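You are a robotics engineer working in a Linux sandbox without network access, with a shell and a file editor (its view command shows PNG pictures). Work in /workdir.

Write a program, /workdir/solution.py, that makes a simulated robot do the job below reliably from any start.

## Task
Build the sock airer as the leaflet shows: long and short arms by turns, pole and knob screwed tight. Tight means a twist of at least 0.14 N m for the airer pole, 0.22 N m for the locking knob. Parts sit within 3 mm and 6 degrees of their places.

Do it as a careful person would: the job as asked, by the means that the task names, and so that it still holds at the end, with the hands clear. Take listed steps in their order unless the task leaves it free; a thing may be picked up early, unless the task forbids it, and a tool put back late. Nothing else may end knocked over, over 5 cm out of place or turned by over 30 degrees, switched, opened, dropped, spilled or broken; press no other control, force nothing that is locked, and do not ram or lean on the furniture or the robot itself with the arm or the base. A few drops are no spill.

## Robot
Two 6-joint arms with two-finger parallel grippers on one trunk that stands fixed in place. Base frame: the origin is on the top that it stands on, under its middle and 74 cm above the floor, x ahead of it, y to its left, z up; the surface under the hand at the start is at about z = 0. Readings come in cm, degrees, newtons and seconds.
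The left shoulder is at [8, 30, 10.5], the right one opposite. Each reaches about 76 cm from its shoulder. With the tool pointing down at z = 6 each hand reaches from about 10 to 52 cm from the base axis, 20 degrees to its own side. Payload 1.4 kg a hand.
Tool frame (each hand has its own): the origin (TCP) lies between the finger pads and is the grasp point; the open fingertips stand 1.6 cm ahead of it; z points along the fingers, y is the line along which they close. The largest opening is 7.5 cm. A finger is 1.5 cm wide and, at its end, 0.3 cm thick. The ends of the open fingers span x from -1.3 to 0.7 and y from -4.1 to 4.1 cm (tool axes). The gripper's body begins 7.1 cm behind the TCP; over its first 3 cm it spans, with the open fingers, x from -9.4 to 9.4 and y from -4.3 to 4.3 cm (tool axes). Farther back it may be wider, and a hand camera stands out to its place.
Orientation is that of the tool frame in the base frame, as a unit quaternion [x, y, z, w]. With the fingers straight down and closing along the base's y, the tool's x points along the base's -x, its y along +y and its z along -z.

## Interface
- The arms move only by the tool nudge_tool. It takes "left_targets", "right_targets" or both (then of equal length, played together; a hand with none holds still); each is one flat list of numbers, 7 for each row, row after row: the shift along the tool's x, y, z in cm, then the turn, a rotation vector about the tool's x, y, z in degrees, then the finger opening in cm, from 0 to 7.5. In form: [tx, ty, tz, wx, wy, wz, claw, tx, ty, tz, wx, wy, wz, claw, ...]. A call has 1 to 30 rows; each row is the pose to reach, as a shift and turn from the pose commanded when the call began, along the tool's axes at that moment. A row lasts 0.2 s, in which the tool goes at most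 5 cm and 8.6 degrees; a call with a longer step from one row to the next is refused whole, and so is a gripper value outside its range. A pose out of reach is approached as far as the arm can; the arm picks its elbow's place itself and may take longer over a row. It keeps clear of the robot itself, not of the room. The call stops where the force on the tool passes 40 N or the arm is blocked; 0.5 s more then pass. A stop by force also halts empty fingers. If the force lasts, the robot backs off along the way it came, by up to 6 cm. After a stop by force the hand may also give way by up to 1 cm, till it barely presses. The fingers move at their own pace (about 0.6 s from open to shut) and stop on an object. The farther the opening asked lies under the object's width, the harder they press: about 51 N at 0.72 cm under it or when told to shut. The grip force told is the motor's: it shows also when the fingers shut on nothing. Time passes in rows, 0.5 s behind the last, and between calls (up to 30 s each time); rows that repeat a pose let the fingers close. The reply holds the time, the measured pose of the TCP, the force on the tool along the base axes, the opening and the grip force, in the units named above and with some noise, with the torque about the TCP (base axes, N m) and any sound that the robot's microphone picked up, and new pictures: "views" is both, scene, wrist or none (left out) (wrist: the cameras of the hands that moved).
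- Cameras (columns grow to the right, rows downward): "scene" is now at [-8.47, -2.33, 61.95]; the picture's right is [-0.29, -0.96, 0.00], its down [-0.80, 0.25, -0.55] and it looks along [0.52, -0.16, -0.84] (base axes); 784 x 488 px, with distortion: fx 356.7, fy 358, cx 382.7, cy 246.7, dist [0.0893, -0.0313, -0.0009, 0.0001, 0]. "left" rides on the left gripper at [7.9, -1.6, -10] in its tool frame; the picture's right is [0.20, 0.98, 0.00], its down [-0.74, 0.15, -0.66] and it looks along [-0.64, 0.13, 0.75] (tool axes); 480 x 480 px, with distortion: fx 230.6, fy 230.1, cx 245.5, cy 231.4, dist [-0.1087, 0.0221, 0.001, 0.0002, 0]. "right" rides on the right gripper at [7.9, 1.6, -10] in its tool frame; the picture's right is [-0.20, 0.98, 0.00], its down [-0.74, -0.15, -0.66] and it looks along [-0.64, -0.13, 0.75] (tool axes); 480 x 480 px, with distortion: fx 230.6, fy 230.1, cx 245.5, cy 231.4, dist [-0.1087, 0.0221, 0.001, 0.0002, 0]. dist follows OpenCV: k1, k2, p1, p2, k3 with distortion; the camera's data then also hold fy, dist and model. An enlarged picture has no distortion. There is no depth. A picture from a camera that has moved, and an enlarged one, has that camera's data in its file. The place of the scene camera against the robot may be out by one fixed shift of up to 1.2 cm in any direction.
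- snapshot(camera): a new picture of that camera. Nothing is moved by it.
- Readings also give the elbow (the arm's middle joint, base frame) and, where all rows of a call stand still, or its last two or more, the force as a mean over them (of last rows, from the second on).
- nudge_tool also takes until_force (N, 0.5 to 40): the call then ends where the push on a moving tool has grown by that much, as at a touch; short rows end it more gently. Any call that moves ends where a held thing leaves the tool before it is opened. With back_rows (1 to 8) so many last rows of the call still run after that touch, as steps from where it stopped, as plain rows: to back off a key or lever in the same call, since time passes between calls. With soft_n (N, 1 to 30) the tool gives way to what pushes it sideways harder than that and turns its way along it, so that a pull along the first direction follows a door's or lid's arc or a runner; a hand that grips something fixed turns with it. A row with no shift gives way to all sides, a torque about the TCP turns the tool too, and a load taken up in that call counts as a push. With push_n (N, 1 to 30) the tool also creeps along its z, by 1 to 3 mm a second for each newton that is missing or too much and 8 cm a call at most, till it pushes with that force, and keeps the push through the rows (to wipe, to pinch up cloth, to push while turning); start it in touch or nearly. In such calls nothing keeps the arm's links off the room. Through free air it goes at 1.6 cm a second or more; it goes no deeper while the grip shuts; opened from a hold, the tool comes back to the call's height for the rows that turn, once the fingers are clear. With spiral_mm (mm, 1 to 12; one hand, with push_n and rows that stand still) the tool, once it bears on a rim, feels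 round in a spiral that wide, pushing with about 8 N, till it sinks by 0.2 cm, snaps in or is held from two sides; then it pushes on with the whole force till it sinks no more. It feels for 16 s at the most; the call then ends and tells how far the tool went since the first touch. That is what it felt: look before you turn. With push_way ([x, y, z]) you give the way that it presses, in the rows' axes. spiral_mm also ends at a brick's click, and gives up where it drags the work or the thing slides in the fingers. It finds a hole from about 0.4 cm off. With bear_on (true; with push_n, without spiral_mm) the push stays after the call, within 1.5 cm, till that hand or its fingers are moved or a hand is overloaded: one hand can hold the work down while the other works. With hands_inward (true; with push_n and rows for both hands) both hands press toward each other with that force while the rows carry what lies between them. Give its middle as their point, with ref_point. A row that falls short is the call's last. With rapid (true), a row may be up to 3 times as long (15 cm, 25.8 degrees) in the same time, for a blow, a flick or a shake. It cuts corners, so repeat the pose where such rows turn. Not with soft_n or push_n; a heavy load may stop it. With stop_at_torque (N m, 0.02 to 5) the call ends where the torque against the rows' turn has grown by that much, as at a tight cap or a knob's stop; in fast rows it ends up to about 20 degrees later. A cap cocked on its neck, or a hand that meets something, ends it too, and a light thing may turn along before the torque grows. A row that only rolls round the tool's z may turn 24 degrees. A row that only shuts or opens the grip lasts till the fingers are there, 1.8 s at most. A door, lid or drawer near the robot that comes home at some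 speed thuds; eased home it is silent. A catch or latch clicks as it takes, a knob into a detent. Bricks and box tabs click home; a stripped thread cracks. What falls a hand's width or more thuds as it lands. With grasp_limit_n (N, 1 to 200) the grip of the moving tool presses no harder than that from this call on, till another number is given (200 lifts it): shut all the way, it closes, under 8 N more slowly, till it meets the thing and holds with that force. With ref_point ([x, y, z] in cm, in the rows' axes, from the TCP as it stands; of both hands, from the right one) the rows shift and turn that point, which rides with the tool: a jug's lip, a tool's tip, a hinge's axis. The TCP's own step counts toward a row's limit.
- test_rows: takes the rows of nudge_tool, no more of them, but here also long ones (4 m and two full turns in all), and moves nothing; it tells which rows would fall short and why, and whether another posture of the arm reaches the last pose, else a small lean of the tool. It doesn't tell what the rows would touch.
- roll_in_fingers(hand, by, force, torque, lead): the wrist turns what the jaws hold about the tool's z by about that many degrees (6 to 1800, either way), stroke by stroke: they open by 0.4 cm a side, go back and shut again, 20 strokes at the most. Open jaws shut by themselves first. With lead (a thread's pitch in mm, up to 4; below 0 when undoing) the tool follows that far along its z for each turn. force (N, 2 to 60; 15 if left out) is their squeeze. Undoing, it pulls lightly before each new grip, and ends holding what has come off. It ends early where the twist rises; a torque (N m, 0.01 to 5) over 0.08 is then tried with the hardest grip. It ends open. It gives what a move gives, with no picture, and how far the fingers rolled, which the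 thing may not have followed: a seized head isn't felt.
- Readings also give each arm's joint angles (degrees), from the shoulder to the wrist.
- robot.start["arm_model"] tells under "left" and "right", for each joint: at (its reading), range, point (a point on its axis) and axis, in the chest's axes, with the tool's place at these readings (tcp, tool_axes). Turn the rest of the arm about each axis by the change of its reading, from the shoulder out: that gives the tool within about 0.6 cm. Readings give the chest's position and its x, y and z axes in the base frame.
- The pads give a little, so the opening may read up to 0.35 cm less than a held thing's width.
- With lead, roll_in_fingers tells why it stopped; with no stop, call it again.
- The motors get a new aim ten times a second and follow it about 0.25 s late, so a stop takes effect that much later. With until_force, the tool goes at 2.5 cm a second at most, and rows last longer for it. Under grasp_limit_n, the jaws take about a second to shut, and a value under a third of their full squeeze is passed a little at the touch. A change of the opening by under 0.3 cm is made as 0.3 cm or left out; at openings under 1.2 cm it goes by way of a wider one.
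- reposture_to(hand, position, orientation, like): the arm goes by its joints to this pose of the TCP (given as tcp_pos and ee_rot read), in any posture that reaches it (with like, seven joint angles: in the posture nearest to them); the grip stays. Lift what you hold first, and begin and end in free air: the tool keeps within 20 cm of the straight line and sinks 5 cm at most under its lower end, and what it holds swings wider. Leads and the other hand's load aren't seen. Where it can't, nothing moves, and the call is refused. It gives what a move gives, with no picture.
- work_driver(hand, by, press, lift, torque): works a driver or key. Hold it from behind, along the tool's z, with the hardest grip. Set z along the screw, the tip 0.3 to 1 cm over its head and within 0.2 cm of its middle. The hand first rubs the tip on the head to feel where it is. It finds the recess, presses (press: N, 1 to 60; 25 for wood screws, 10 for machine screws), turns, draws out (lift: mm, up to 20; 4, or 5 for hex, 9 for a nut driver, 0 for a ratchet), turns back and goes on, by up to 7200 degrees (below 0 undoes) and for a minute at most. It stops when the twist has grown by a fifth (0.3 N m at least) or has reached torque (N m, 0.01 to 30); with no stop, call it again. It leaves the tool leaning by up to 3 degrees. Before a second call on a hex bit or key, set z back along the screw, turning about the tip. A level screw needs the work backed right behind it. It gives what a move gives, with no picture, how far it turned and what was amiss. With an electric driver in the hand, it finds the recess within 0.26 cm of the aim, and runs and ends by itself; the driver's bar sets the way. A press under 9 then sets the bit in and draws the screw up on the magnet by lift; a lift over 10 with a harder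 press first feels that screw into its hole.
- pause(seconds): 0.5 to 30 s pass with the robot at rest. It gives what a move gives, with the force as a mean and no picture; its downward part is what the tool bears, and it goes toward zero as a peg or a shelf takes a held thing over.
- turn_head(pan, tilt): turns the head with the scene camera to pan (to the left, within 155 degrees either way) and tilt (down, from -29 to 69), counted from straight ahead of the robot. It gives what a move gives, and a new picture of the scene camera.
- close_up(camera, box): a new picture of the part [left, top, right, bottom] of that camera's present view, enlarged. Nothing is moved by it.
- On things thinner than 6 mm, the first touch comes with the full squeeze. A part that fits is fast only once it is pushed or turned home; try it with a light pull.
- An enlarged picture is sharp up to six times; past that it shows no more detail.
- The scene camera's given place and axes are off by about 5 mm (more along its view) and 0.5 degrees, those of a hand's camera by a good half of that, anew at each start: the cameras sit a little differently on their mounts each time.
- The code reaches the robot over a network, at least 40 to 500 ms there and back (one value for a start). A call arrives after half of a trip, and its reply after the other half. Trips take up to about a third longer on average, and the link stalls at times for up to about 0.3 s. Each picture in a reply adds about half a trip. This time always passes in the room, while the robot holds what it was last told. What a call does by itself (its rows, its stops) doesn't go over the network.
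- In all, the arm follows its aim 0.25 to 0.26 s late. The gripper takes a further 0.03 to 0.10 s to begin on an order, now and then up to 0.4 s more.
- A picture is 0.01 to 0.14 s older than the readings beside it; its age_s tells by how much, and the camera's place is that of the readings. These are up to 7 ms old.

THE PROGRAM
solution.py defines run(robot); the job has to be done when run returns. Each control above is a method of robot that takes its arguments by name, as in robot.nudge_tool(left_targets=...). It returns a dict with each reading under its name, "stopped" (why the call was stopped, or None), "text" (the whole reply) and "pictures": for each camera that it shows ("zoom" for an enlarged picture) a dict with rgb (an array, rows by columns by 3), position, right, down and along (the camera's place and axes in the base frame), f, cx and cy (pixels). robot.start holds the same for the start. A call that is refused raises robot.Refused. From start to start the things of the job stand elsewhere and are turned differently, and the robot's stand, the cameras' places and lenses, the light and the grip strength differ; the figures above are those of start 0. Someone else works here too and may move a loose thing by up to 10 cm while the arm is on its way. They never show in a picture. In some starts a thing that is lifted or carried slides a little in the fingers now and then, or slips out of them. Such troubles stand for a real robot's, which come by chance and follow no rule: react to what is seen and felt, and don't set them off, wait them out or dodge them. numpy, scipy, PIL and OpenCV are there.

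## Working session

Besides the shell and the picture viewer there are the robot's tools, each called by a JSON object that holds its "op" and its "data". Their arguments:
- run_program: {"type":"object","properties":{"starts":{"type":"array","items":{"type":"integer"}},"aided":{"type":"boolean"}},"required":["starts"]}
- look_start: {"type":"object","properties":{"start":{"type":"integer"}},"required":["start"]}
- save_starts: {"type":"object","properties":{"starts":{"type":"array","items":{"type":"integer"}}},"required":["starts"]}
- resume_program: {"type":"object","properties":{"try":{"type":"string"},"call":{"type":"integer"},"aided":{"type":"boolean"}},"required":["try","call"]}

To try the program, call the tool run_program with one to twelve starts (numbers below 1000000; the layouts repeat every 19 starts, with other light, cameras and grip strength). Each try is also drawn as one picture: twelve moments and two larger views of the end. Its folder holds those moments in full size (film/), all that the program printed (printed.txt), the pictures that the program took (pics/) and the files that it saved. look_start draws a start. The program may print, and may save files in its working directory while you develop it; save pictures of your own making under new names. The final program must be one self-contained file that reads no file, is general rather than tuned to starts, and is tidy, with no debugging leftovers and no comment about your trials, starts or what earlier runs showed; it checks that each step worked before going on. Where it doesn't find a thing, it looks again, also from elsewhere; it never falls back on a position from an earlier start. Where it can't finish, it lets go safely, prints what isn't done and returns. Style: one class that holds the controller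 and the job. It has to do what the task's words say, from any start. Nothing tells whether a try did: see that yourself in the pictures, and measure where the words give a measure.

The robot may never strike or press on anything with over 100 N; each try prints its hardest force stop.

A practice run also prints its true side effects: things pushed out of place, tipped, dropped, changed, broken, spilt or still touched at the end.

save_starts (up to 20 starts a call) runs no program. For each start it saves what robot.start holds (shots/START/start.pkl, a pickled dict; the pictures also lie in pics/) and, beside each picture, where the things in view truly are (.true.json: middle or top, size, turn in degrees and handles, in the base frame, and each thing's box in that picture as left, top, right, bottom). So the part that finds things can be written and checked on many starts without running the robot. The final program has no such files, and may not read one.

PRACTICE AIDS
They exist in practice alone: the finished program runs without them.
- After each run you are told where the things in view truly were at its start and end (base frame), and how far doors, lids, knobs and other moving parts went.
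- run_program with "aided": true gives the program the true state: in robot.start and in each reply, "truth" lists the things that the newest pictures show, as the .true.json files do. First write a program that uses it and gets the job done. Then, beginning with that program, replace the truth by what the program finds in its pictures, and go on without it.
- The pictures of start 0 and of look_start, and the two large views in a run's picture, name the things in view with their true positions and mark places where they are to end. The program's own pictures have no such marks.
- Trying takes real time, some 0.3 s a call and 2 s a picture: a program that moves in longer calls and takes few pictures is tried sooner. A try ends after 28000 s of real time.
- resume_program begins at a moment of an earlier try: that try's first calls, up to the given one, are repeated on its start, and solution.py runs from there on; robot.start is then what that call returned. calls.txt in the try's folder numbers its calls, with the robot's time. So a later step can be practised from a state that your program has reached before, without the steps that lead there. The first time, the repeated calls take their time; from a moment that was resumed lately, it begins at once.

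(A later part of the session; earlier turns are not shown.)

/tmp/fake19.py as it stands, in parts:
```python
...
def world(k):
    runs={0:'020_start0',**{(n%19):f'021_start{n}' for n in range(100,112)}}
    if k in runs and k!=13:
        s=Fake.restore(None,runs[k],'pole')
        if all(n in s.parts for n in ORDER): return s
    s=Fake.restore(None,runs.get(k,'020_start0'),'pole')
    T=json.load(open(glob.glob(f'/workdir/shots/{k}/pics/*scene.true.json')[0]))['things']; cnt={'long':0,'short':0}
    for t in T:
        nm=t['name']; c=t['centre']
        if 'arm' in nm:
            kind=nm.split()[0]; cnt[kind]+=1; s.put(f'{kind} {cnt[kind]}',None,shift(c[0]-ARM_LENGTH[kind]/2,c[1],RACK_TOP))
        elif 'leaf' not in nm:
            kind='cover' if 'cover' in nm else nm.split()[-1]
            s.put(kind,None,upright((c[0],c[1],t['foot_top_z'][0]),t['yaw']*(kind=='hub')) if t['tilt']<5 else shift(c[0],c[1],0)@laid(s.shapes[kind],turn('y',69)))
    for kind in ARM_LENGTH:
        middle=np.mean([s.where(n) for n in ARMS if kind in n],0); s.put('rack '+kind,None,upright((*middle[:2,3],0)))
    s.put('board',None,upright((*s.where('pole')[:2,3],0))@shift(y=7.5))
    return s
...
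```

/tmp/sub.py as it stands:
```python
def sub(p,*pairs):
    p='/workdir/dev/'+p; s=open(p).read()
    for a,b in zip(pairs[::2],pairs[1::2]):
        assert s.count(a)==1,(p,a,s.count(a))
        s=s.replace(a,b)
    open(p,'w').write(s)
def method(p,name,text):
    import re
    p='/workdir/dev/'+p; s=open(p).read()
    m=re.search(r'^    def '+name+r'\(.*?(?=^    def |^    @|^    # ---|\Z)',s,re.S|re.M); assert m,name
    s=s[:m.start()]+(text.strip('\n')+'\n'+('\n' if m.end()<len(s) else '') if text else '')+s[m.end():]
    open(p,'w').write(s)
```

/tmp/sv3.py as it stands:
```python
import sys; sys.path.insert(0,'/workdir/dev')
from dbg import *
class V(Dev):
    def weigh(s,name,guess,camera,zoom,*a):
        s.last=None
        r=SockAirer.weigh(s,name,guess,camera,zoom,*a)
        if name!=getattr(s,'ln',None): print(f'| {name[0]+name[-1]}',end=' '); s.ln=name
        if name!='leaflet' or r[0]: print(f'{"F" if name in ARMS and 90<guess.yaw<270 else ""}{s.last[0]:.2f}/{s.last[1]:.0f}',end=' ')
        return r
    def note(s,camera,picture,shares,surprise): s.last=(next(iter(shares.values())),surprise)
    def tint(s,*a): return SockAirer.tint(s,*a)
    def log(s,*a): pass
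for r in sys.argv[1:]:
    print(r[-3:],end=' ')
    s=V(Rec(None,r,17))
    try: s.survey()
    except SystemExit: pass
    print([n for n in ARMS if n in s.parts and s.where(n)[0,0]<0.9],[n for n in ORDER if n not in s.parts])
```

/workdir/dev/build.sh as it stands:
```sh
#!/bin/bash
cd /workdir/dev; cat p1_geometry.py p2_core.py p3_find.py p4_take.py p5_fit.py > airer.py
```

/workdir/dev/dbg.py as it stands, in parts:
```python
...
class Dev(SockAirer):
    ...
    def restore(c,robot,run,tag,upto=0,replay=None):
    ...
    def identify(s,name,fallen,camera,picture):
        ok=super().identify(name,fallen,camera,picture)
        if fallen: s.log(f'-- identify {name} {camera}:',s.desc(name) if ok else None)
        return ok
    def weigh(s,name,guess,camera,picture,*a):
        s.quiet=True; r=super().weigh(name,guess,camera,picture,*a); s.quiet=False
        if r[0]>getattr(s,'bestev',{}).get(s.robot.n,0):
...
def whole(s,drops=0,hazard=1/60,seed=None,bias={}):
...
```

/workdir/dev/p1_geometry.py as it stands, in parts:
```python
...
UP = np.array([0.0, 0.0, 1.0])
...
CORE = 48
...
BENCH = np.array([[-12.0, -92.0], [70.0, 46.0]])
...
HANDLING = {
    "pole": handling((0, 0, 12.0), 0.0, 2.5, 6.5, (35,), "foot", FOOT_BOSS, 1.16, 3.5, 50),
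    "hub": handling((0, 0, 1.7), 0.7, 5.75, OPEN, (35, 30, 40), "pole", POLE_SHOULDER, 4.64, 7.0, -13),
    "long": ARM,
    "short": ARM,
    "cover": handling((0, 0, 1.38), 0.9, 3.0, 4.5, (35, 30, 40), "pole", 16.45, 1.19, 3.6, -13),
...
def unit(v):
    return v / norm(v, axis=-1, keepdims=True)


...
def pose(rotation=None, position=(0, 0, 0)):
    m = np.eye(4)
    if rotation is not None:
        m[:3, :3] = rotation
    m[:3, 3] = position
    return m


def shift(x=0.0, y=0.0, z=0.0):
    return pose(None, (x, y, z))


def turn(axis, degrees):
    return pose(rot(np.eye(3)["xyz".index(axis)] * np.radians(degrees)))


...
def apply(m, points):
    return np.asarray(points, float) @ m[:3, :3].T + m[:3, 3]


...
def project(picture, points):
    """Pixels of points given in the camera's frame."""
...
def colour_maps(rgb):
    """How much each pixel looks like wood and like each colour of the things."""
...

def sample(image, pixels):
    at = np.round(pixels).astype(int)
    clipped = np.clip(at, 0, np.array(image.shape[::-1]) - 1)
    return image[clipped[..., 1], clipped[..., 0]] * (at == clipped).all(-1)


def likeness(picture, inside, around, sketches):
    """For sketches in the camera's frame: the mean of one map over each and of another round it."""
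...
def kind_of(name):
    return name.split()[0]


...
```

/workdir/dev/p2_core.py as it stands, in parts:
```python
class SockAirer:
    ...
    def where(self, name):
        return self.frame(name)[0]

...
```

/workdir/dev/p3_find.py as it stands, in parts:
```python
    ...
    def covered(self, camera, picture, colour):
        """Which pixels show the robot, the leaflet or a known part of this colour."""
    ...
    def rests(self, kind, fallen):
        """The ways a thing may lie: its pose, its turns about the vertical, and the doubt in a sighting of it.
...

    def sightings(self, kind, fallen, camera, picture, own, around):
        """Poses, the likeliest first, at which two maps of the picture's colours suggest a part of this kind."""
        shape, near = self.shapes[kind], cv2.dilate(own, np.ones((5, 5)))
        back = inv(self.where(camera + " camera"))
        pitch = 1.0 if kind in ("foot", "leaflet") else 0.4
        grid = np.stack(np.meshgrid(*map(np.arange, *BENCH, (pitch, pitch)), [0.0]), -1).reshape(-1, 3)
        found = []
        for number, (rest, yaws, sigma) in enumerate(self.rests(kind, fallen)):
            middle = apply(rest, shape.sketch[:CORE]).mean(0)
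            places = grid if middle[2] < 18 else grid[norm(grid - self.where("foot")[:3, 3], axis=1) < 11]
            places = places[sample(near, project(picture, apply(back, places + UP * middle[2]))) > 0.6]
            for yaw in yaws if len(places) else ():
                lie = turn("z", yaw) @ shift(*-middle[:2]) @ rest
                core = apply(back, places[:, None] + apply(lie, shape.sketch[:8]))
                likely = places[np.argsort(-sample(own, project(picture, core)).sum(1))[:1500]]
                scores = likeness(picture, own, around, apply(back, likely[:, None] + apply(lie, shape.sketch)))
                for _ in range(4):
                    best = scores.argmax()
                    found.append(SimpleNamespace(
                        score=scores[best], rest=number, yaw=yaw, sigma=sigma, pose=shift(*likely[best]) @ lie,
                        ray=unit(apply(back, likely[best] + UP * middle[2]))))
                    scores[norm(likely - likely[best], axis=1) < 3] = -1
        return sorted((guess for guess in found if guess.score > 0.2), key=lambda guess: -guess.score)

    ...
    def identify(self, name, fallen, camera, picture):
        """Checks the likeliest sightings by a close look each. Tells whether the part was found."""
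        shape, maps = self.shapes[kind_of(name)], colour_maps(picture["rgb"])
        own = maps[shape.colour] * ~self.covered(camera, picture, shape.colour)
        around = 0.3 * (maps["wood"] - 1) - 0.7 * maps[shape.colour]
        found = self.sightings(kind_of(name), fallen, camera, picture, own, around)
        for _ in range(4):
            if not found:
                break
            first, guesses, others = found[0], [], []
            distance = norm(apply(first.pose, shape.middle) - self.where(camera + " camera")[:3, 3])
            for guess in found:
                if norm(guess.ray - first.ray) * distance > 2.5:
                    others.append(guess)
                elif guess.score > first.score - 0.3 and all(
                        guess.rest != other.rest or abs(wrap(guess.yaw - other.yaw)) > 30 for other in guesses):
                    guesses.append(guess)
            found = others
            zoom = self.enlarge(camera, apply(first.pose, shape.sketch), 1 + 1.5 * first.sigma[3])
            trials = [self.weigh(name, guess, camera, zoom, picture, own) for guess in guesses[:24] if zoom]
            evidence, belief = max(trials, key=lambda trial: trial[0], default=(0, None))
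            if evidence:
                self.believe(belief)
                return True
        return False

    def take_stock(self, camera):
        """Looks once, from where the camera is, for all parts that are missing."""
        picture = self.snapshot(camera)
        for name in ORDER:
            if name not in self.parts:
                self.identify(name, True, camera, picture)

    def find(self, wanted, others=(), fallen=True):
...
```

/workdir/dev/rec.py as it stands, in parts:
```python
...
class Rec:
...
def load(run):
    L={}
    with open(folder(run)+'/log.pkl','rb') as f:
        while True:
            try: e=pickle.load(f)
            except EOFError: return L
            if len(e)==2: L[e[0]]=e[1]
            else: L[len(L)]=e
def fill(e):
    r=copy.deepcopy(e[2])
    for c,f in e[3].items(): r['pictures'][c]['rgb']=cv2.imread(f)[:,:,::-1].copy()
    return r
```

View /workdir/pics/m.png

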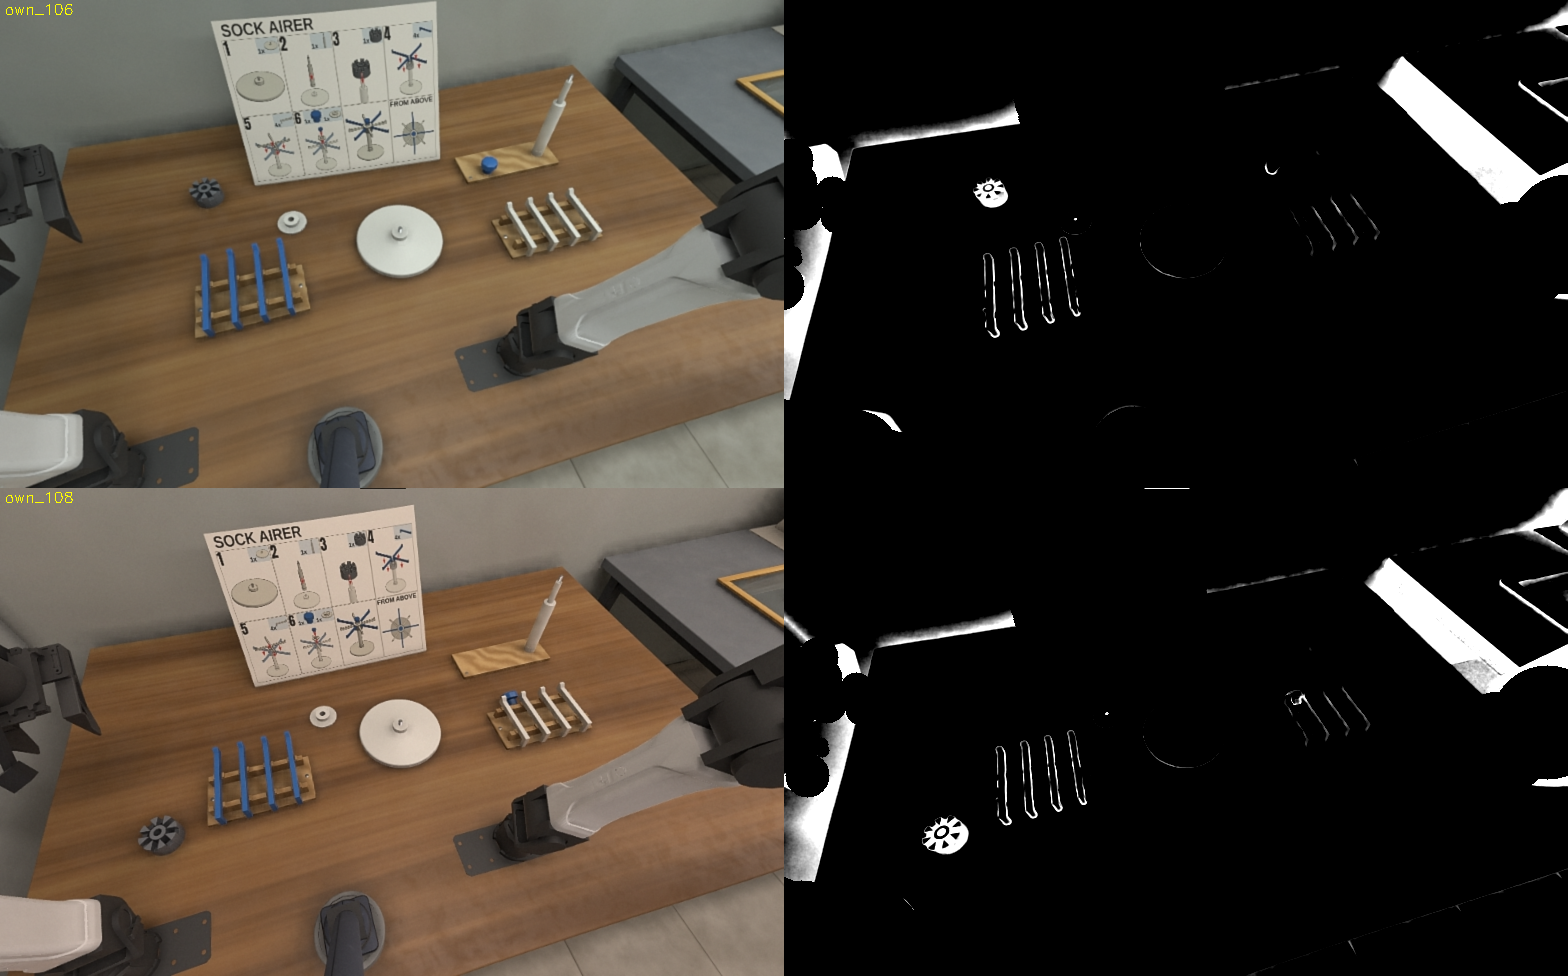

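```bash
cd /workdir/dev && cat > /tmp/e3.py <<'EOF'
import sys; sys.path.insert(0,'/tmp')
from sub import *
sub('p1_geometry.py','''def sample(image, pixels):''','''def bench_map(wood):
    """The pixels within the outline of the large wooden areas."""
    outlines = cv2.findContours(np.uint8(wood > 0.5), cv2.RETR_EXTERNAL, cv2.CHAIN_APPROX_SIMPLE)[0]
    large = [outline for outline in outlines if cv2.contourArea(outline) > 0.015 * wood.size]
    mask = np.zeros(wood.shape, np.uint8)
    return cv2.fillConvexPoly(mask, cv2.convexHull(np.vstack(large)), 1) if large else mask


def sample(image, pixels):''')
method('p3_find.py','sightings','''
    def sightings(self, kind, fallen, camera, picture, maps):
        """Poses, the likeliest first, at which the picture's colours suggest a part of this kind."""
        shape, near = self.shapes[kind], cv2.dilate(maps["own"], np.ones((5, 5)))
        around = 0.3 * (maps["wood"] - 1) - 0.7 * maps[shape.colour]
        back = inv(self.where(camera + " camera"))
        pitch = 1.0 if kind in ("foot", "leaflet") else 0.4
        grid = np.stack(np.meshgrid(*map(np.arange, *BENCH, (pitch, pitch)), [0.0]), -1).reshape(-1, 3)
        grid = grid[sample(bench_map(maps["wood"]), project(picture, apply(back, grid))) > 0]
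        found = []
        for number, (rest, yaws, sigma) in enumerate(self.rests(kind, fallen)):
            middle = apply(rest, shape.sketch[:CORE]).mean(0)
            places = grid if middle[2] < 18 else grid[norm(grid - self.where("foot")[:3, 3], axis=1) < 11]
            places = places[sample(near, project(picture, apply(back, places + UP * middle[2]))) > 0.6]
            for yaw in yaws if len(places) else ():
                lie = turn("z", yaw) @ shift(*-middle[:2]) @ rest
                sketches = apply(back, places)[:, None] + apply(lie, shape.sketch) @ back[:3, :3].T
                scores = likeness(picture, maps["own"], around, sketches)
                for _ in range(4):
                    best = scores.argmax()
                    found.append(SimpleNamespace(
                        score=scores[best], rest=number, yaw=yaw, sigma=sigma, pose=shift(*places[best]) @ lie,
                        ray=unit(apply(back, places[best] + UP * middle[2]))))
                    scores[norm(places - places[best], axis=1) < 3] = -1
        return sorted((guess for guess in found if guess.score > 0.2), key=lambda guess: -guess.score)
''')
sub('p3_find.py','''        own = maps[shape.colour] * ~self.covered(camera, picture, shape.colour)
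        around = 0.3 * (maps["wood"] - 1) - 0.7 * maps[shape.colour]
        found = self.sightings(kind_of(name), fallen, camera, picture, own, around)
''','''        own = maps["own"] = maps[shape.colour] * ~self.covered(camera, picture, shape.colour)
        found = self.sightings(kind_of(name), fallen, camera, picture, maps)
''')
EOF
python /tmp/e3.py; ./build.sh; cd /workdir; time (python /tmp/sv3.py 021_start10{6,8} > /tmp/f1.txt 2>&1 & python /tmp/sv3.py 021_start109 020_start13 > /tmp/f2.txt 2>&1; wait); cat /tmp/f1.txt /tmp/f2.txt
cat > /tmp/sv5.py <<'EOF'
import sys,time; sys.path.insert(0,'/workdir/dev')
from dbg import *
s=Dev.restore(None,'021_start101','pole'); pic=rec.fill(rec.load('021_start101')[3])['pictures']['scene']
for kind in HANDLING:
    t=time.time(); maps=colour_maps(pic['rgb']); c=s.shapes[kind].colour; maps['own']=maps[c]*~s.covered('scene',pic,c)
    f=s.sightings(kind,True,'scene',pic,maps); print(kind,f'{time.time()-t:.1f}s',len(f),[(round(g.score,2),g.pose[:3,3].round(0).tolist()) for g in f[:2]])
EOF
python /tmp/sv5.py
```

```text
106 | ft 0.96/1 | lt 0.84/2 | pe 0.81/1 | hb 0.92/2 | cr 0.89/1 | l1 F0.55/1 0.95/1 | l2 F0.62/1 0.98/0 | l3 F0.65/1 0.97/1 | l4 F0.55/1 0.95/1 | s1 0.95/1 F0.58/2 | s2 0.94/1 F0.54/1 | s3 0.94/2 F0.57/2 | s4 0.96/1 F0.59/2 | kb 0.99/1 [] []
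108 | ft 0.97/1 | lt 0.88/2 | pe 0.88/1 | hb 0.92/2 | cr 0.89/0 | l1 F0.75/2 0.96/1 | l2 F0.69/1 0.98/1 | l3 F0.56/1 0.97/1 | l4 F0.54/1 0.99/1 | s1 0.95/1 F0.58/2 | s2 0.95/1 F0.58/2 | s3 0.95/1 F0.56/2 | s4 0.97/1 F0.62/2 | kb 0.36/1 [] ['knob']
109 | ft 0.97/1 | lt 0.97/2 | pe 0.87/1 | hb 0.90/1 | cr 0.88/1 | l1 F0.56/1 0.99/1 | l2 F0.57/2 0.97/1 | l3 F0.61/1 0.99/1 | l4 F0.69/1 0.97/1 | s1 0.95/1 F0.60/2 | s2 0.96/1 F0.57/2 | s3 0.94/1 F0.60/2 | s4 0.94/1 F0.58/3 | kb 0.99/1 [] []
t13 | ft 0.97/1 | lt 0.89/2 | pe 0.87/1 | hb 0.95/2 | cr 0.92/0 | l1 F0.55/1 0.96/1 | l2 F0.56/1 0.95/1 | l3 F0.61/0 0.98/1 | l4 F0.74/2 0.97/1 | s1 0.96/1 F0.61/2 | s2 0.93/1 F0.64/2 | s3 0.97/1 F0.60/2 | s4 0.95/1 F0.58/2 | kb 0.27/2 [] ['knob']
pole 6.3s 665 [(np.float64(0.48), [76.0, -80.0, 3.0]), (np.float64(0.48), [75.0, -81.0, 3.0])]
hub 1.5s 164 [(np.float64(0.44), [62.0, -82.0, 5.0]), (np.float64(0.44), [62.0, -81.0, 5.0])]
long 0.1s 0 []
short 6.9s 1362 [(np.float64(0.52), [65.0, 45.0, 5.0]), (np.float64(0.48), [74.0, 46.0, 4.0])]
cover 0.2s 20 [(np.float64(0.48), [-1.0, -83.0, 0.0]), (np.float64(0.48), [-1.0, -83.0, 0.0])]
knob 0.1s 0 []
real	0m28.696s
user	0m55.288s
sys	0m0.582s
```

```bash
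cd /workdir/dev && cat > /tmp/e4.py <<'EOF'
import sys; sys.path.insert(0,'/tmp')
from sub import *
sub('p3_find.py','''        grid = grid[sample(bench_map(maps["wood"]), project(picture, apply(back, grid))) > 0]
''','',
'''        found = self.sightings(kind_of(name), fallen, camera, picture, maps)
''','''        if fallen:
            own *= bench_map(maps["wood"])
        found = self.sightings(kind_of(name), fallen, camera, picture, maps)
''',
'''            if name not in self.parts:
                    self.identify(name, fallen, camera, picture)
'''.replace('            if name','                if name',1),'''                if name not in self.parts:
                    self.identify(name, fallen, camera, picture)
''')
EOF
python /tmp/e4.py; ./build.sh; cd /workdir; sed -i "s/maps\['own'\]=maps\[c\]\*/maps['own']=bench_map(maps['wood'])*maps[c]*/" /tmp/sv5.py; python /tmp/sv5.py
cat > solution.py <<'EOF'
import sys; sys.path.insert(0,'/workdir/dev')
from dbg import *
def run(robot): whole(Dev(Rec(robot)))
EOF
sed -i 's/ if t\[.tilt.\]<5 else shift(c\[0\],c\[1\],0)@laid(s.shapes\[kind\],turn(.y.,69)))/ if t["tilt"]<5 else shift(c[0],c[1],0)@laid(s.shapes[kind],turn("y",t["tilt"])))/; s/if k in runs and k!=13:/if k in runs and k not in(12,13,16):/' /tmp/fake19.py; python /tmp/fake19.py 12 16 18
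```

```text
pole 4.4s 56 [(np.float64(0.27), [26.0, 4.0, 2.0]), (np.float64(0.27), [28.0, 4.0, 0.0])]
hub 0.7s 7 [(np.float64(0.24), [23.0, 7.0, 3.0]), (np.float64(0.23), [22.0, 7.0, 5.0])]
long 0.1s 0 []
short 6.5s 402 [(np.float64(0.32), [43.0, -44.0, 3.0]), (np.float64(0.32), [35.0, 30.0, 5.0])]
cover 0.2s 14 [(np.float64(0.36), [43.0, 26.0, 2.0]), (np.float64(0.34), [44.0, 27.0, 0.0])]
knob 0.1s 0 []
12 pe:r 36r 5s | hb:r 42r 3s | l4:r 33r 3s | l3:r 34r 4s | l2:r 35r 3s | l1:r 37r 3s | s1:r 39r 2s | s2:r 41r 3s | s3:r 40r 3s | s4:r 42r 3s | cr:r 38r 1s | kb:r 30r 2s | 
16 pe:r 34r 0s | hb:r 45r 4s | l4:r 34r 3s | l3:r 35r 3s | l2:r 36r 4s | l1:r 37r 3s | s1:r 38r 2s | s2:r 38r 2s | s3:r 39r 3s | s4:r 40r 3s | cr:r 34r 1s | kb:rr 52r 5s | 
18 pe:r 35r 4s | hb:lr 63r 7s | l4:r 33r 3s | l3:r 34r 3s | l2:r 36r 3s | l1:r 37r 3s | s1:r 39r 2s | s2:r 40r 3s | s3:r 41r 3s | s4:r 41r 3s | cr:r 36r 1s | kb:rLr 90r 7s | 
```

{"op": "run_program", "data": {"starts": [112,113,114,115,116,117,118,119,123,126,127,130], "aided": true}}

```text
start 112: the program ran to its end; ended at 903 s after 608 calls; force stops 0; side effects: none; picture: runs/023_start112/film.png
truly, at the start (base frame, cm): airer hub middle [42.5, 2.9, 1.6], turned 158.0 degrees; long airer arm middle [29.4, 7.6, 3.0], turned 0.0 degrees; long airer arm middle [29.4, 3.2, 3.0], turned 0.0 degrees; long airer arm middle [29.4, -1.2, 3.0], turned 0.0 degrees; long airer arm middle [29.4, -5.6, 3.0], turned 0.0 degrees; short airer arm middle [27.6, -50.4, 3.0], turned 0.0 degrees; short airer arm middle [27.6, -54.8, 3.0], turned 0.0 degrees; short airer arm middle [27.6, -59.2, 3.0], turned 0.0 degrees; short airer arm middle [27.6, -63.6, 3.0], turned 0.0 degrees; hub cover middle [15.9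, -11.3, 0.7], turned -68.0 degrees; airer pole middle [47.5, -65.5, 10.4], turned -90.0 degrees; locking knob middle [49.1, -48.7, 2.6], turned -5.0 degrees; airer foot middle [33.0, -28.0, 2.3], turned -90.0 degrees; leaflet middle [63.6, -20.9, 13.3], turned -90.0 degrees
truly, at the end (base frame, cm): airer hub middle [32.9, -27.9, 18.0], turned -176.0 degrees; long airer arm middle [38.5, -21.7, 18.6], turned 48.0 degrees; long airer arm middle [39.1, -33.6, 18.6], turned -42.0 degrees; long airer arm middle [27.3, -34.1, 18.6], turned -133.0 degrees; long airer arm middle [26.7, -22.3, 18.6], turned 138.0 degrees; short airer arm middle [32.6, -21.3, 18.6], turned 93.0 degrees; short airer arm middle [26.3, -28.3, 18.6], turned -177.0 degrees; short airer arm middle [33.2, -34.6, 18.6], turned -88.0 degrees; short airer arm middle [39.5, -27.6, 18.6], turned 3.0 degrees; hub cover middle [33.0, -27.9, 20.4], turned -117.0 degrees; airer pole middle [32.9, -28.0, 12.8], turned 5.0 degrees; locking knob middle [32.9, -28.0, 22.6], turned -14.0 degrees
The pole took a twist of 0.27 N m.
The hub isn't where it was seen.
The knob took a twist of 0.44 N m.
The airer is built.
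real 1599 cpu 135

start 113: the program ran to its end; ended at 1007 s after 658 calls; force stops 0; side effects: none; picture: runs/023_start113/film.png
truly, at the start (base frame, cm): airer hub middle [60.2, 15.3, 1.6], turned 158.0 degrees; long airer arm middle [29.4, 17.6, 3.0], turned 0.0 degrees; long airer arm middle [29.4, 13.2, 3.0], turned 0.0 degrees; long airer arm middle [29.4, 8.8, 3.0], turned 0.0 degrees; long airer arm middle [29.4, 4.4, 3.0], turned 0.0 degrees; short airer arm middle [27.6, -40.4, 3.0], turned 0.0 degrees; short airer arm middle [27.6, -44.8, 3.0], turned 0.0 degrees; short airer arm middle [27.6, -49.2, 3.0], turned 0.0 degrees; short airer arm middle [27.6, -53.6, 3.0], turned 0.0 degrees; hub cover middle [44.1, 9.4, 0.7], turned -135.0 degrees; airer pole middle [47.5, -55.5, 10.4], turned -90.0 degrees; locking knob middle [49.9, -30.8, 1.6], turned 153.0 degrees; airer foot middle [33.0, -18.0, 2.3], turned -90.0 degrees
truly, at the end (base frame, cm): airer hub middle [32.7, -18.0, 18.0], turned -158.0 degrees; long airer arm middle [36.2, -10.4, 18.6], turned 65.0 degrees; long airer arm middle [40.3, -21.5, 18.6], turned -25.0 degrees; long airer arm middle [29.2, -25.6, 18.6], turned -115.0 degrees; long airer arm middle [25.1, -14.5, 18.6], turned 155.0 degrees; short airer arm middle [30.4, -11.8, 18.6], turned 110.0 degrees; short airer arm middle [26.5, -20.3, 18.6], turned -160.0 degrees; short airer arm middle [35.0, -24.2, 18.6], turned -70.0 degrees; short airer arm middle [39.0, -15.7, 18.6], turned 20.0 degrees; hub cover middle [32.8, -18.0, 20.4], turned 176.0 degrees; airer pole middle [32.8, -18.0, 12.8], turned -4.0 degrees; locking knob middle [32.8, -18.0, 22.6], turned 131.0 degrees
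The pole took a twist of 0.31 N m.
The knob took a twist of 0.44 N m.
The airer is built.
real 1778 cpu 144

start 114: the program ran to its end; ended at 1466 s after 942 calls; force stops 0; side effects: none; picture: runs/023_start114/film.png
truly, at the start (base frame, cm): airer hub middle [59.9, 8.7, 1.6], turned 8.0 degrees; long airer arm middle [29.4, 17.6, 3.0], turned 0.0 degrees; long airer arm middle [29.4, 13.2, 3.0], turned 0.0 degrees; long airer arm middle [29.4, 8.8, 3.0], turned 0.0 degrees; long airer arm middle [29.4, 4.4, 3.0], turned 0.0 degrees; short airer arm middle [27.6, -40.4, 3.0], turned 0.0 degrees; short airer arm middle [27.6, -44.8, 3.0], turned 0.0 degrees; short airer arm middle [27.6, -49.2, 3.0], turned 0.0 degrees; short airer arm middle [27.6, -53.6, 3.0], turned 0.0 degrees; hub cover middle [42.6, -1.2, 0.7], turned -16.0 degrees; airer pole middle [47.5, -55.5, 10.4], turned -90.0 degrees; locking knob middle [38.8, -34.1, 1.6], turned -72.0 degrees; airer foot middle [33.0, -18.0, 2.3], turned -90.0 degrees
truly, at the end (base frame, cm): airer hub middle [32.8, -18.1, 18.0], turned 169.0 degrees; long airer arm middle [28.2, -11.0, 18.6], turned 123.0 degrees; long airer arm middle [39.8, -13.5, 18.6], turned 33.0 degrees; long airer arm middle [37.3, -25.1, 18.6], turned -58.0 degrees; long airer arm middle [25.7, -22.6, 18.6], turned -148.0 degrees; short airer arm middle [26.3, -16.7, 18.6], turned 168.0 degrees; short airer arm middle [31.3, -24.5, 18.6], turned -103.0 degrees; short airer arm middle [39.3, -19.5, 18.6], turned -13.0 degrees; short airer arm middle [34.2, -11.6, 18.6], turned 78.0 degrees; hub cover middle [32.8, -18.0, 20.4], turned 1.0 degrees; airer pole middle [32.8, -18.1, 12.8], turned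 11.0 degrees; locking knob middle [32.8, -18.1, 22.6], turned -108.0 degrees
The pole took a twist of 0.32 N m.
Setback: the long 3 and its place don't look as they should.
Setback: the long 3 is nowhere to be seen.
The knob took a twist of 0.45 N m.
The airer is built.
real 2559 cpu 292

start 115: the program ran to its end; ended at 1301 s after 689 calls; force stops 0; side effects: none; picture: runs/023_start115/film.png
truly, at the start (base frame, cm): airer hub middle [32.0, 27.7, 1.6], turned 15.0 degrees; long airer arm middle [29.4, 17.6, 3.0], turned 0.0 degrees; long airer arm middle [29.4, 13.2, 3.0], turned 0.0 degrees; long airer arm middle [29.4, 8.8, 3.0], turned 0.0 degrees; long airer arm middle [29.4, 4.4, 3.0], turned 0.0 degrees; short airer arm middle [27.6, -40.4, 3.0], turned 0.0 degrees; short airer arm middle [27.6, -44.8, 3.0], turned 0.0 degrees; short airer arm middle [27.6, -49.2, 3.0], turned 0.0 degrees; short airer arm middle [27.6, -53.6, 3.0], turned 0.0 degrees; hub cover middle [53.0, 1.6, 0.7], turned 59.0 degrees; airer pole middle [47.5, -55.5, 10.4], turned -90.0 degrees; locking knob middle [43.0, -31.9, 1.6], turned 154.0 degrees; airer foot middle [33.0, -18.0, 2.3], turned -90.0 degrees; leaflet middle [63.4, -27.7, 13.3], turned -85.0 degrees
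truly, at the end (base frame, cm): airer hub middle [32.9, -17.9, 18.0], turned 21.0 degrees; long airer arm middle [30.1, -10.0, 18.6], turned 110.0 degrees; long airer arm middle [40.9, -15.1, 18.6], turned 19.0 degrees; long airer arm middle [35.7, -25.9, 18.6], turned -71.0 degrees; long airer arm middle [25.0, -20.7, 18.6], turned -161.0 degrees; short airer arm middle [27.0, -15.1, 18.6], turned 154.0 degrees; short airer arm middle [30.1, -23.9, 18.6], turned -116.0 degrees; short airer arm middle [38.9, -20.8, 18.6], turned -26.0 degrees; short airer arm middle [35.8, -11.9, 18.6], turned 64.0 degrees; hub cover middle [33.0, -17.9, 20.4], turned 58.0 degrees; airer pole middle [33.0, -18.0, 12.8], turned 13.0 degrees; locking knob middle [33.0, -18.0, 22.6], turned 71.0 degrees
The pole took a twist of 0.27 N m.
The long 3 isn't where it was seen.
Setback: the long 3 is nowhere to be seen.
The knob took a twist of 0.42 N m.
The airer is built.
real 1964 cpu 145

start 116: the program ran to its end; ended at 941 s after 620 calls; force stops 0; side effects: none; picture: runs/023_start116/film.png
truly, at the start (base frame, cm): airer hub middle [44.3, 13.8, 1.6], turned -62.0 degrees; long airer arm middle [29.4, 17.6, 3.0], turned 0.0 degrees; long airer arm middle [29.4, 13.2, 3.0], turned 0.0 degrees; long airer arm middle [29.4, 8.8, 3.0], turned 0.0 degrees; long airer arm middle [29.4, 4.4, 3.0], turned 0.0 degrees; short airer arm middle [27.6, -40.4, 3.0], turned 0.0 degrees; short airer arm middle [27.6, -44.8, 3.0], turned 0.0 degrees; short airer arm middle [27.6, -49.2, 3.0], turned 0.0 degrees; short airer arm middle [27.6, -53.6, 3.0], turned 0.0 degrees; hub cover middle [39.7, 27.4, 0.7], turned -124.0 degrees; airer pole middle [47.5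, -55.5, 10.4], turned -90.0 degrees; locking knob middle [50.9, -43.9, 2.6], turned 172.0 degrees; airer foot middle [33.0, -18.0, 2.3], turned -90.0 degrees
truly, at the end (base frame, cm): airer hub middle [32.9, -18.0, 18.0], turned -23.0 degrees; long airer arm middle [36.3, -10.3, 18.6], turned 66.0 degrees; long airer arm middle [40.5, -21.5, 18.6], turned -25.0 degrees; long airer arm middle [29.4, -25.6, 18.6], turned -114.0 degrees; long airer arm middle [25.2, -14.6, 18.6], turned 156.0 degrees; short airer arm middle [30.5, -11.8, 18.6], turned 110.0 degrees; short airer arm middle [26.7, -20.4, 18.6], turned -159.0 degrees; short airer arm middle [35.2, -24.2, 18.6], turned -70.0 degrees; short airer arm middle [39.1, -15.7, 18.6], turned 20.0 degrees; hub cover middle [32.9, -18.0, 20.4], turned 72.0 degrees; airer pole middle [32.9, -18.0, 12.8], turned 15.0 degrees; locking knob middle [32.9, -18.0, 22.6], turned -172.0 degrees
The pole took a twist of 0.28 N m.
The knob took a twist of 0.40 N m.
The airer is built.
real 1648 cpu 124

start 117: the program ran to its end; ended at 1049 s after 661 calls; force stops 0; side effects: none; picture: runs/023_start117/film.png
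truly, at the start (base frame, cm): airer hub middle [43.6, 17.6, 1.6], turned 95.0 degrees; long airer arm middle [29.4, 17.6, 3.0], turned 0.0 degrees; long airer arm middle [29.4, 13.2, 3.0], turned 0.0 degrees; long airer arm middle [29.4, 8.8, 3.0], turned 0.0 degrees; long airer arm middle [29.4, 4.4, 3.0], turned 0.0 degrees; short airer arm middle [27.6, -40.4, 3.0], turned 0.0 degrees; short airer arm middle [27.6, -44.8, 3.0], turned 0.0 degrees; short airer arm middle [27.6, -49.2, 3.0], turned 0.0 degrees; short airer arm middle [27.6, -53.6, 3.0], turned 0.0 degrees; hub cover middle [37.1, -4.0, 0.7], turned 50.0 degrees; airer pole middle [47.5, -55.5, 10.4], turned -90.0 degrees; locking knob middle [52.7, -41.3, 1.6], turned 107.0 degrees; airer foot middle [33.0, -18.0, 2.3], turned -90.0 degrees
truly, at the end (base frame, cm): airer hub middle [33.0, -18.0, 18.0], turned -160.0 degrees; long airer arm middle [30.2, -10.0, 18.6], turned 109.0 degrees; long airer arm middle [40.9, -15.3, 18.6], turned 19.0 degrees; long airer arm middle [35.6, -25.9, 18.6], turned -72.0 degrees; long airer arm middle [25.0, -20.6, 18.6], turned -162.0 degrees; short airer arm middle [27.0, -15.0, 18.6], turned 154.0 degrees; short airer arm middle [30.0, -23.9, 18.6], turned -116.0 degrees; short airer arm middle [38.9, -20.9, 18.6], turned -27.0 degrees; short airer arm middle [35.9, -12.0, 18.6], turned 64.0 degrees; hub cover middle [33.0, -18.0, 20.4], turned 77.0 degrees; airer pole middle [33.0, -18.0, 12.8], turned -85.0 degrees; locking knob middle [33.0, -18.0, 22.6], turned 97.0 degrees
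The pole took a twist of 0.35 N m.
The long 1 isn't where it was seen.
Setback: the long 1 is nowhere to be seen.
The knob took a twist of 0.44 N m.
The airer is built.
real 1834 cpu 141

start 118: the program ran to its end; ended at 1141 s after 646 calls; force stops 0; side effects: none; picture: runs/023_start118/film.png
truly, at the start (base frame, cm): airer hub middle [43.2, 9.7, 1.6], turned 16.0 degrees; long airer arm middle [29.4, 17.6, 3.0], turned 0.0 degrees; long airer arm middle [29.4, 13.2, 3.0], turned 0.0 degrees; long airer arm middle [29.4, 8.8, 3.0], turned 0.0 degrees; long airer arm middle [29.4, 4.4, 3.0], turned 0.0 degrees; short airer arm middle [27.6, -40.4, 3.0], turned 0.0 degrees; short airer arm middle [27.6, -44.8, 3.0], turned 0.0 degrees; short airer arm middle [27.6, -49.2, 3.0], turned 0.0 degrees; short airer arm middle [27.6, -53.6, 3.0], turned 0.0 degrees; hub cover middle [32.6, 26.0, 0.7], turned 126.0 degrees; airer pole middle [47.5, -55.5, 10.4], turned -90.0 degrees; locking knob middle [50.1, -38.3, 2.6], turned 86.0 degrees; airer foot middle [33.0, -18.0, 2.3], turned -90.0 degrees
truly, at the end (base frame, cm): airer hub middle [33.0, -18.0, 18.0], turned 68.0 degrees; long airer arm middle [36.3, -10.3, 18.6], turned 66.0 degrees; long airer arm middle [40.7, -21.3, 18.6], turned -24.0 degrees; long airer arm middle [29.6, -25.7, 18.6], turned -114.0 degrees; long airer arm middle [25.3, -14.6, 18.6], turned 156.0 degrees; short airer arm middle [30.5, -11.8, 18.6], turned 111.0 degrees; short airer arm middle [26.8, -20.4, 18.6], turned -159.0 degrees; short airer arm middle [35.4, -24.2, 18.6], turned -69.0 degrees; short airer arm middle [39.1, -15.5, 18.6], turned 22.0 degrees; hub cover middle [33.0,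 -18.0, 20.4], turned 8.0 degrees; airer pole middle [33.0, -18.0, 12.8], turned -86.0 degrees; locking knob middle [33.0, -18.0, 22.6], turned 90.0 degrees
The pole took a twist of 0.28 N m.
Setback: the right arm fell short.
The knob took a twist of 0.42 N m.
The airer is built.
real 1821 cpu 134

start 119: the program ran to its end; ended at 511 s after 342 calls; force stops 0; side effects: none; picture: runs/023_start119/film.png
truly, at the start (base frame, cm): airer hub middle [33.7, -6.6, 1.6], turned -26.0 degrees; long airer arm middle [24.4, 12.6, 3.0], turned 0.0 degrees; long airer arm middle [24.4, 8.2, 3.0], turned 0.0 degrees; long airer arm middle [24.4, 3.8, 3.0], turned 0.0 degrees; long airer arm middle [24.4, -0.6, 3.0], turned 0.0 degrees; short airer arm middle [22.6, -45.4, 3.0], turned 0.0 degrees; short airer arm middle [22.6, -49.8, 3.0], turned 0.0 degrees; short airer arm middle [22.6, -54.2, 3.0], turned 0.0 degrees; short airer arm middle [22.6, -58.6, 3.0], turned 0.0 degrees; hub cover middle [8.7, -10.7, 0.7], turned -91.0 degrees; airer pole middle [42.5, -60.5, 10.4], turned -90.0 degrees; locking knob middle [33.1, -43.2, 1.6], turned 92.0 degrees; leaflet middle [53.4, -18.0, 13.3], turned -92.0 degrees; airer foot middle [28.0, -23.0, 2.3], turned -90.0 degrees
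truly, at the end (base frame, cm): airer hub middle [28.0, -23.0, 18.0], turned 98.0 degrees; long airer arm middle [19.7, -24.2, 18.4], turned -172.0 degrees; long airer arm middle [26.8, -14.7, 18.4], turned 98.0 degrees; long airer arm middle [36.3, -21.8, 18.4], turned 8.0 degrees; long airer arm middle [29.2, -31.4, 18.4], turned -82.0 degrees; short airer arm middle [24.1, -28.4, 18.5], turned -127.0 degrees; short airer arm middle [33.4, -27.0, 18.5], turned -37.0 degrees; short airer arm middle [22.6, -54.2, 3.0], turned 0.0 degrees; short airer arm middle [22.6, -58.6, 3.0], turned 0.0 degrees; hub cover middle [8.7, -10.7, 0.7], turned -91.0 degrees; airer pole middle [28.0, -23.0, 12.8], turned 23.0 degrees; locking knob middle [33.1, -43.2, 1.6], turned 92.0 degrees; airer foot middle [28.0, -23.0, 2.3], turned -90.0 degrees; leaflet middle [53.4, -18.0, 13.3], turned -92.0 degrees
The pole took a twist of 0.34 N m.
Setback: there is no clear way for the right hand.
Setback: there is no clear way for the right hand.
Setback: there is no clear way for the right hand.
Setback: there is no clear way for the right hand.
Setback: there is no clear way for the right hand.
Setback: there is no clear way for the right hand.
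Setback: there is no clear way for the right hand.
Setback: there is no clear way for the right hand.
Setback: there is no clear way for the right hand.
Setback: there is no clear way for the right hand.
Not fitted: short 3, short 4, cover, knob.
real 836 cpu 107

start 123: the program ran to its end; ended at 976 s after 608 calls; force stops 0; side effects: none; picture: runs/023_start123/film.png
truly, at the start (base frame, cm): airer hub middle [20.2, 15.7, 1.6], turned 176.0 degrees; long airer arm middle [29.4, 7.6, 3.0], turned 0.0 degrees; long airer arm middle [29.4, 3.2, 3.0], turned 0.0 degrees; long airer arm middle [29.4, -1.2, 3.0], turned 0.0 degrees; long airer arm middle [29.4, -5.6, 3.0], turned 0.0 degrees; short airer arm middle [27.6, -50.4, 3.0], turned 0.0 degrees; short airer arm middle [27.6, -54.8, 3.0], turned 0.0 degrees; short airer arm middle [27.6, -59.2, 3.0], turned 0.0 degrees; short airer arm middle [27.6, -63.6, 3.0], turned 0.0 degrees; hub cover middle [33.2, -14.5, 0.7], turned 94.0 degrees; airer pole middle [47.5, -65.5, 10.4], turned -90.0 degrees; locking knob middle [38.5, -54.9, 1.6], turned 31.0 degrees; airer foot middle [33.0, -28.0, 2.3], turned -90.0 degrees; leaflet middle [58.7, -14.7, 13.3], turned -87.0 degrees
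truly, at the end (base frame, cm): airer hub middle [32.6, -27.8, 18.0], turned -179.0 degrees; long airer arm middle [38.6, -21.8, 18.6], turned 45.0 degrees; long airer arm middle [38.5, -33.7, 18.6], turned -46.0 degrees; long airer arm middle [26.6, -33.6, 18.6], turned -136.0 degrees; long airer arm middle [26.7, -21.8, 18.6], turned 134.0 degrees; short airer arm middle [32.7, -21.1, 18.6], turned 90.0 degrees; short airer arm middle [26.0, -27.7, 18.6], turned 179.0 degrees; short airer arm middle [32.6, -34.4, 18.6], turned -91.0 degrees; short airer arm middle [39.3, -27.8, 18.6], turned -1.0 degrees; hub cover middle [32.7, -27.7, 20.4], turned 103.0 degrees; airer pole middle [32.7, -27.8, 12.8], turned -24.0 degrees; locking knob middle [32.7, -27.8, 22.6], turned 45.0 degrees
The pole took a twist of 0.29 N m.
The knob took a twist of 0.47 N m.
The airer is built.
real 1663 cpu 128

start 126: the program ran to its end; ended at 1048 s after 623 calls; force stops 0; side effects: none; picture: runs/023_start126/film.png
truly, at the start (base frame, cm): airer hub middle [45.9, 9.9, 1.6], turned 0.0 degrees; long airer arm middle [24.4, 12.6, 3.0], turned 0.0 degrees; long airer arm middle [24.4, 8.2, 3.0], turned 0.0 degrees; long airer arm middle [24.4, 3.8, 3.0], turned 0.0 degrees; long airer arm middle [24.4, -0.6, 3.0], turned 0.0 degrees; short airer arm middle [22.6, -45.4, 3.0], turned 0.0 degrees; short airer arm middle [22.6, -49.8, 3.0], turned 0.0 degrees; short airer arm middle [22.6, -54.2, 3.0], turned 0.0 degrees; short airer arm middle [22.6, -58.6, 3.0], turned 0.0 degrees; hub cover middle [32.1, 18.4, 0.7], turned 169.0 degrees; airer pole middle [42.5, -60.5, 10.4], turned -90.0 degrees; locking knob middle [33.6, -39.7, 1.6], turned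 -121.0 degrees; leaflet middle [53.6, -20.2, 13.3], turned -98.0 degrees; airer foot middle [28.0, -23.0, 2.3], turned -90.0 degrees
truly, at the end (base frame, cm): airer hub middle [27.9, -23.0, 18.0], turned 64.0 degrees; long airer arm middle [31.8, -15.6, 18.6], turned 62.0 degrees; long airer arm middle [35.4, -26.9, 18.6], turned -28.0 degrees; long airer arm middle [24.1, -30.5, 18.6], turned -117.0 degrees; long airer arm middle [20.5, -19.2, 18.6], turned 153.0 degrees; short airer arm middle [25.9, -16.7, 18.6], turned 107.0 degrees; short airer arm middle [21.6, -25.1, 18.6], turned -162.0 degrees; short airer arm middle [29.9, -29.3, 18.6], turned -73.0 degrees; short airer arm middle [34.3, -21.1, 18.6], turned 16.0 degrees; hub cover middle [27.9, -23.0, 20.4], turned 148.0 degrees; airer pole middle [27.9, -23.0, 12.8], turned -37.0 degrees; locking knob middle [27.9, -23.0, 22.6], turned -164.0 degrees
The pole took a twist of 0.33 N m.
The knob took a twist of 0.46 N m.
The airer is built.
real 1807 cpu 124

start 127: the program ran to its end; ended at 1202 s after 731 calls; force stops 0; side effects: none; picture: runs/023_start127/film.png
truly, at the start (base frame, cm): airer hub middle [23.0, 27.2, 1.6], turned 173.0 degrees; long airer arm middle [29.4, 17.6, 3.0], turned 0.0 degrees; long airer arm middle [29.4, 13.2, 3.0], turned 0.0 degrees; long airer arm middle [29.4, 8.8, 3.0], turned 0.0 degrees; long airer arm middle [29.4, 4.4, 3.0], turned 0.0 degrees; short airer arm middle [27.6, -40.4, 3.0], turned 0.0 degrees; short airer arm middle [27.6, -44.8, 3.0], turned 0.0 degrees; short airer arm middle [27.6, -49.2, 3.0], turned 0.0 degrees; short airer arm middle [27.6, -53.6, 3.0], turned 0.0 degrees; hub cover middle [41.8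, -3.2, 0.7], turned -14.0 degrees; airer pole middle [47.5, -55.5, 10.4], turned -90.0 degrees; locking knob middle [34.0, -43.5, 1.5], turned 55.0 degrees; airer foot middle [33.0, -18.0, 2.3], turned -90.0 degrees
truly, at the end (base frame, cm): airer hub middle [32.8, -18.1, 18.0], turned -158.0 degrees; long airer arm middle [36.3, -10.4, 18.6], turned 65.0 degrees; long airer arm middle [40.4, -21.6, 18.6], turned -25.0 degrees; long airer arm middle [29.2, -25.7, 18.6], turned -115.0 degrees; long airer arm middle [25.2, -14.5, 18.6], turned 155.0 degrees; short airer arm middle [30.5, -11.8, 18.6], turned 110.0 degrees; short airer arm middle [26.5, -20.3, 18.6], turned -160.0 degrees; short airer arm middle [35.0, -24.3, 18.6], turned -70.0 degrees; short airer arm middle [39.0, -15.8, 18.6], turned 20.0 degrees; hub cover middle [32.8, -18.0, 20.4], turned 72.0 degrees; airer pole middle [32.8, -18.0, 12.8], turned -3.0 degrees; locking knob middle [32.8, -18.0, 22.6], turned 35.0 degrees
The pole took a twist of 0.33 N m.
Setback: the right arm fell short.
Setback: the right arm fell short.
Setback: the knob has to be taken another way.
Setback: the knob has to be taken another way.
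Setback: the knob has to be taken another way.
Setback: the knob has to be taken another way.
The knob took a twist of 0.41 N m.
The airer is built.
real 2035 cpu 184

start 130: the program ran to its end; ended at 977 s after 620 calls; force stops 0; side effects: none; picture: runs/023_start130/film.png
truly, at the start (base frame, cm): airer hub middle [42.6, 14.6, 1.6], turned 119.0 degrees; long airer arm middle [29.4, 7.6, 3.0], turned 0.0 degrees; long airer arm middle [29.4, 3.2, 3.0], turned 0.0 degrees; long airer arm middle [29.4, -1.2, 3.0], turned 0.0 degrees; long airer arm middle [29.4, -5.6, 3.0], turned 0.0 degrees; short airer arm middle [27.6, -50.4, 3.0], turned 0.0 degrees; short airer arm middle [27.6, -54.8, 3.0], turned 0.0 degrees; short airer arm middle [27.6, -59.2, 3.0], turned 0.0 degrees; short airer arm middle [27.6, -63.6, 3.0], turned 0.0 degrees; hub cover middle [42.6, -13.9, 0.7], turned 1.0 degrees; airer pole middle [47.5, -65.5, 10.4], turned -90.0 degrees; locking knob middle [38.8, -40.6, 1.6], turned 152.0 degrees; airer foot middle [33.0, -28.0, 2.3], turned -90.0 degrees; leaflet middle [63.3, -29.0, 13.3], turned -91.0 degrees
truly, at the end (base frame, cm): airer hub middle [33.0, -28.0, 18.0], turned -176.0 degrees; long airer arm middle [38.7, -21.9, 18.6], turned 47.0 degrees; long airer arm middle [39.1, -33.7, 18.6], turned -44.0 degrees; long airer arm middle [27.3, -34.1, 18.6], turned -133.0 degrees; long airer arm middle [26.8, -22.3, 18.6], turned 137.0 degrees; short airer arm middle [32.8, -21.4, 18.6], turned 91.0 degrees; short airer arm middle [26.3, -28.3, 18.6], turned -178.0 degrees; short airer arm middle [33.2, -34.6, 18.6], turned -88.0 degrees; short airer arm middle [39.6, -27.8, 18.6], turned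 1.0 degrees; hub cover middle [33.0, -28.0, 20.4], turned 23.0 degrees; airer pole middle [33.0, -28.0, 12.8], turned 8.0 degrees; locking knob middle [33.0, -28.0, 22.6], turned 76.0 degrees
The pole took a twist of 0.31 N m.
The knob took a twist of 0.43 N m.
The airer is built.
real 1704 cpu 127
```

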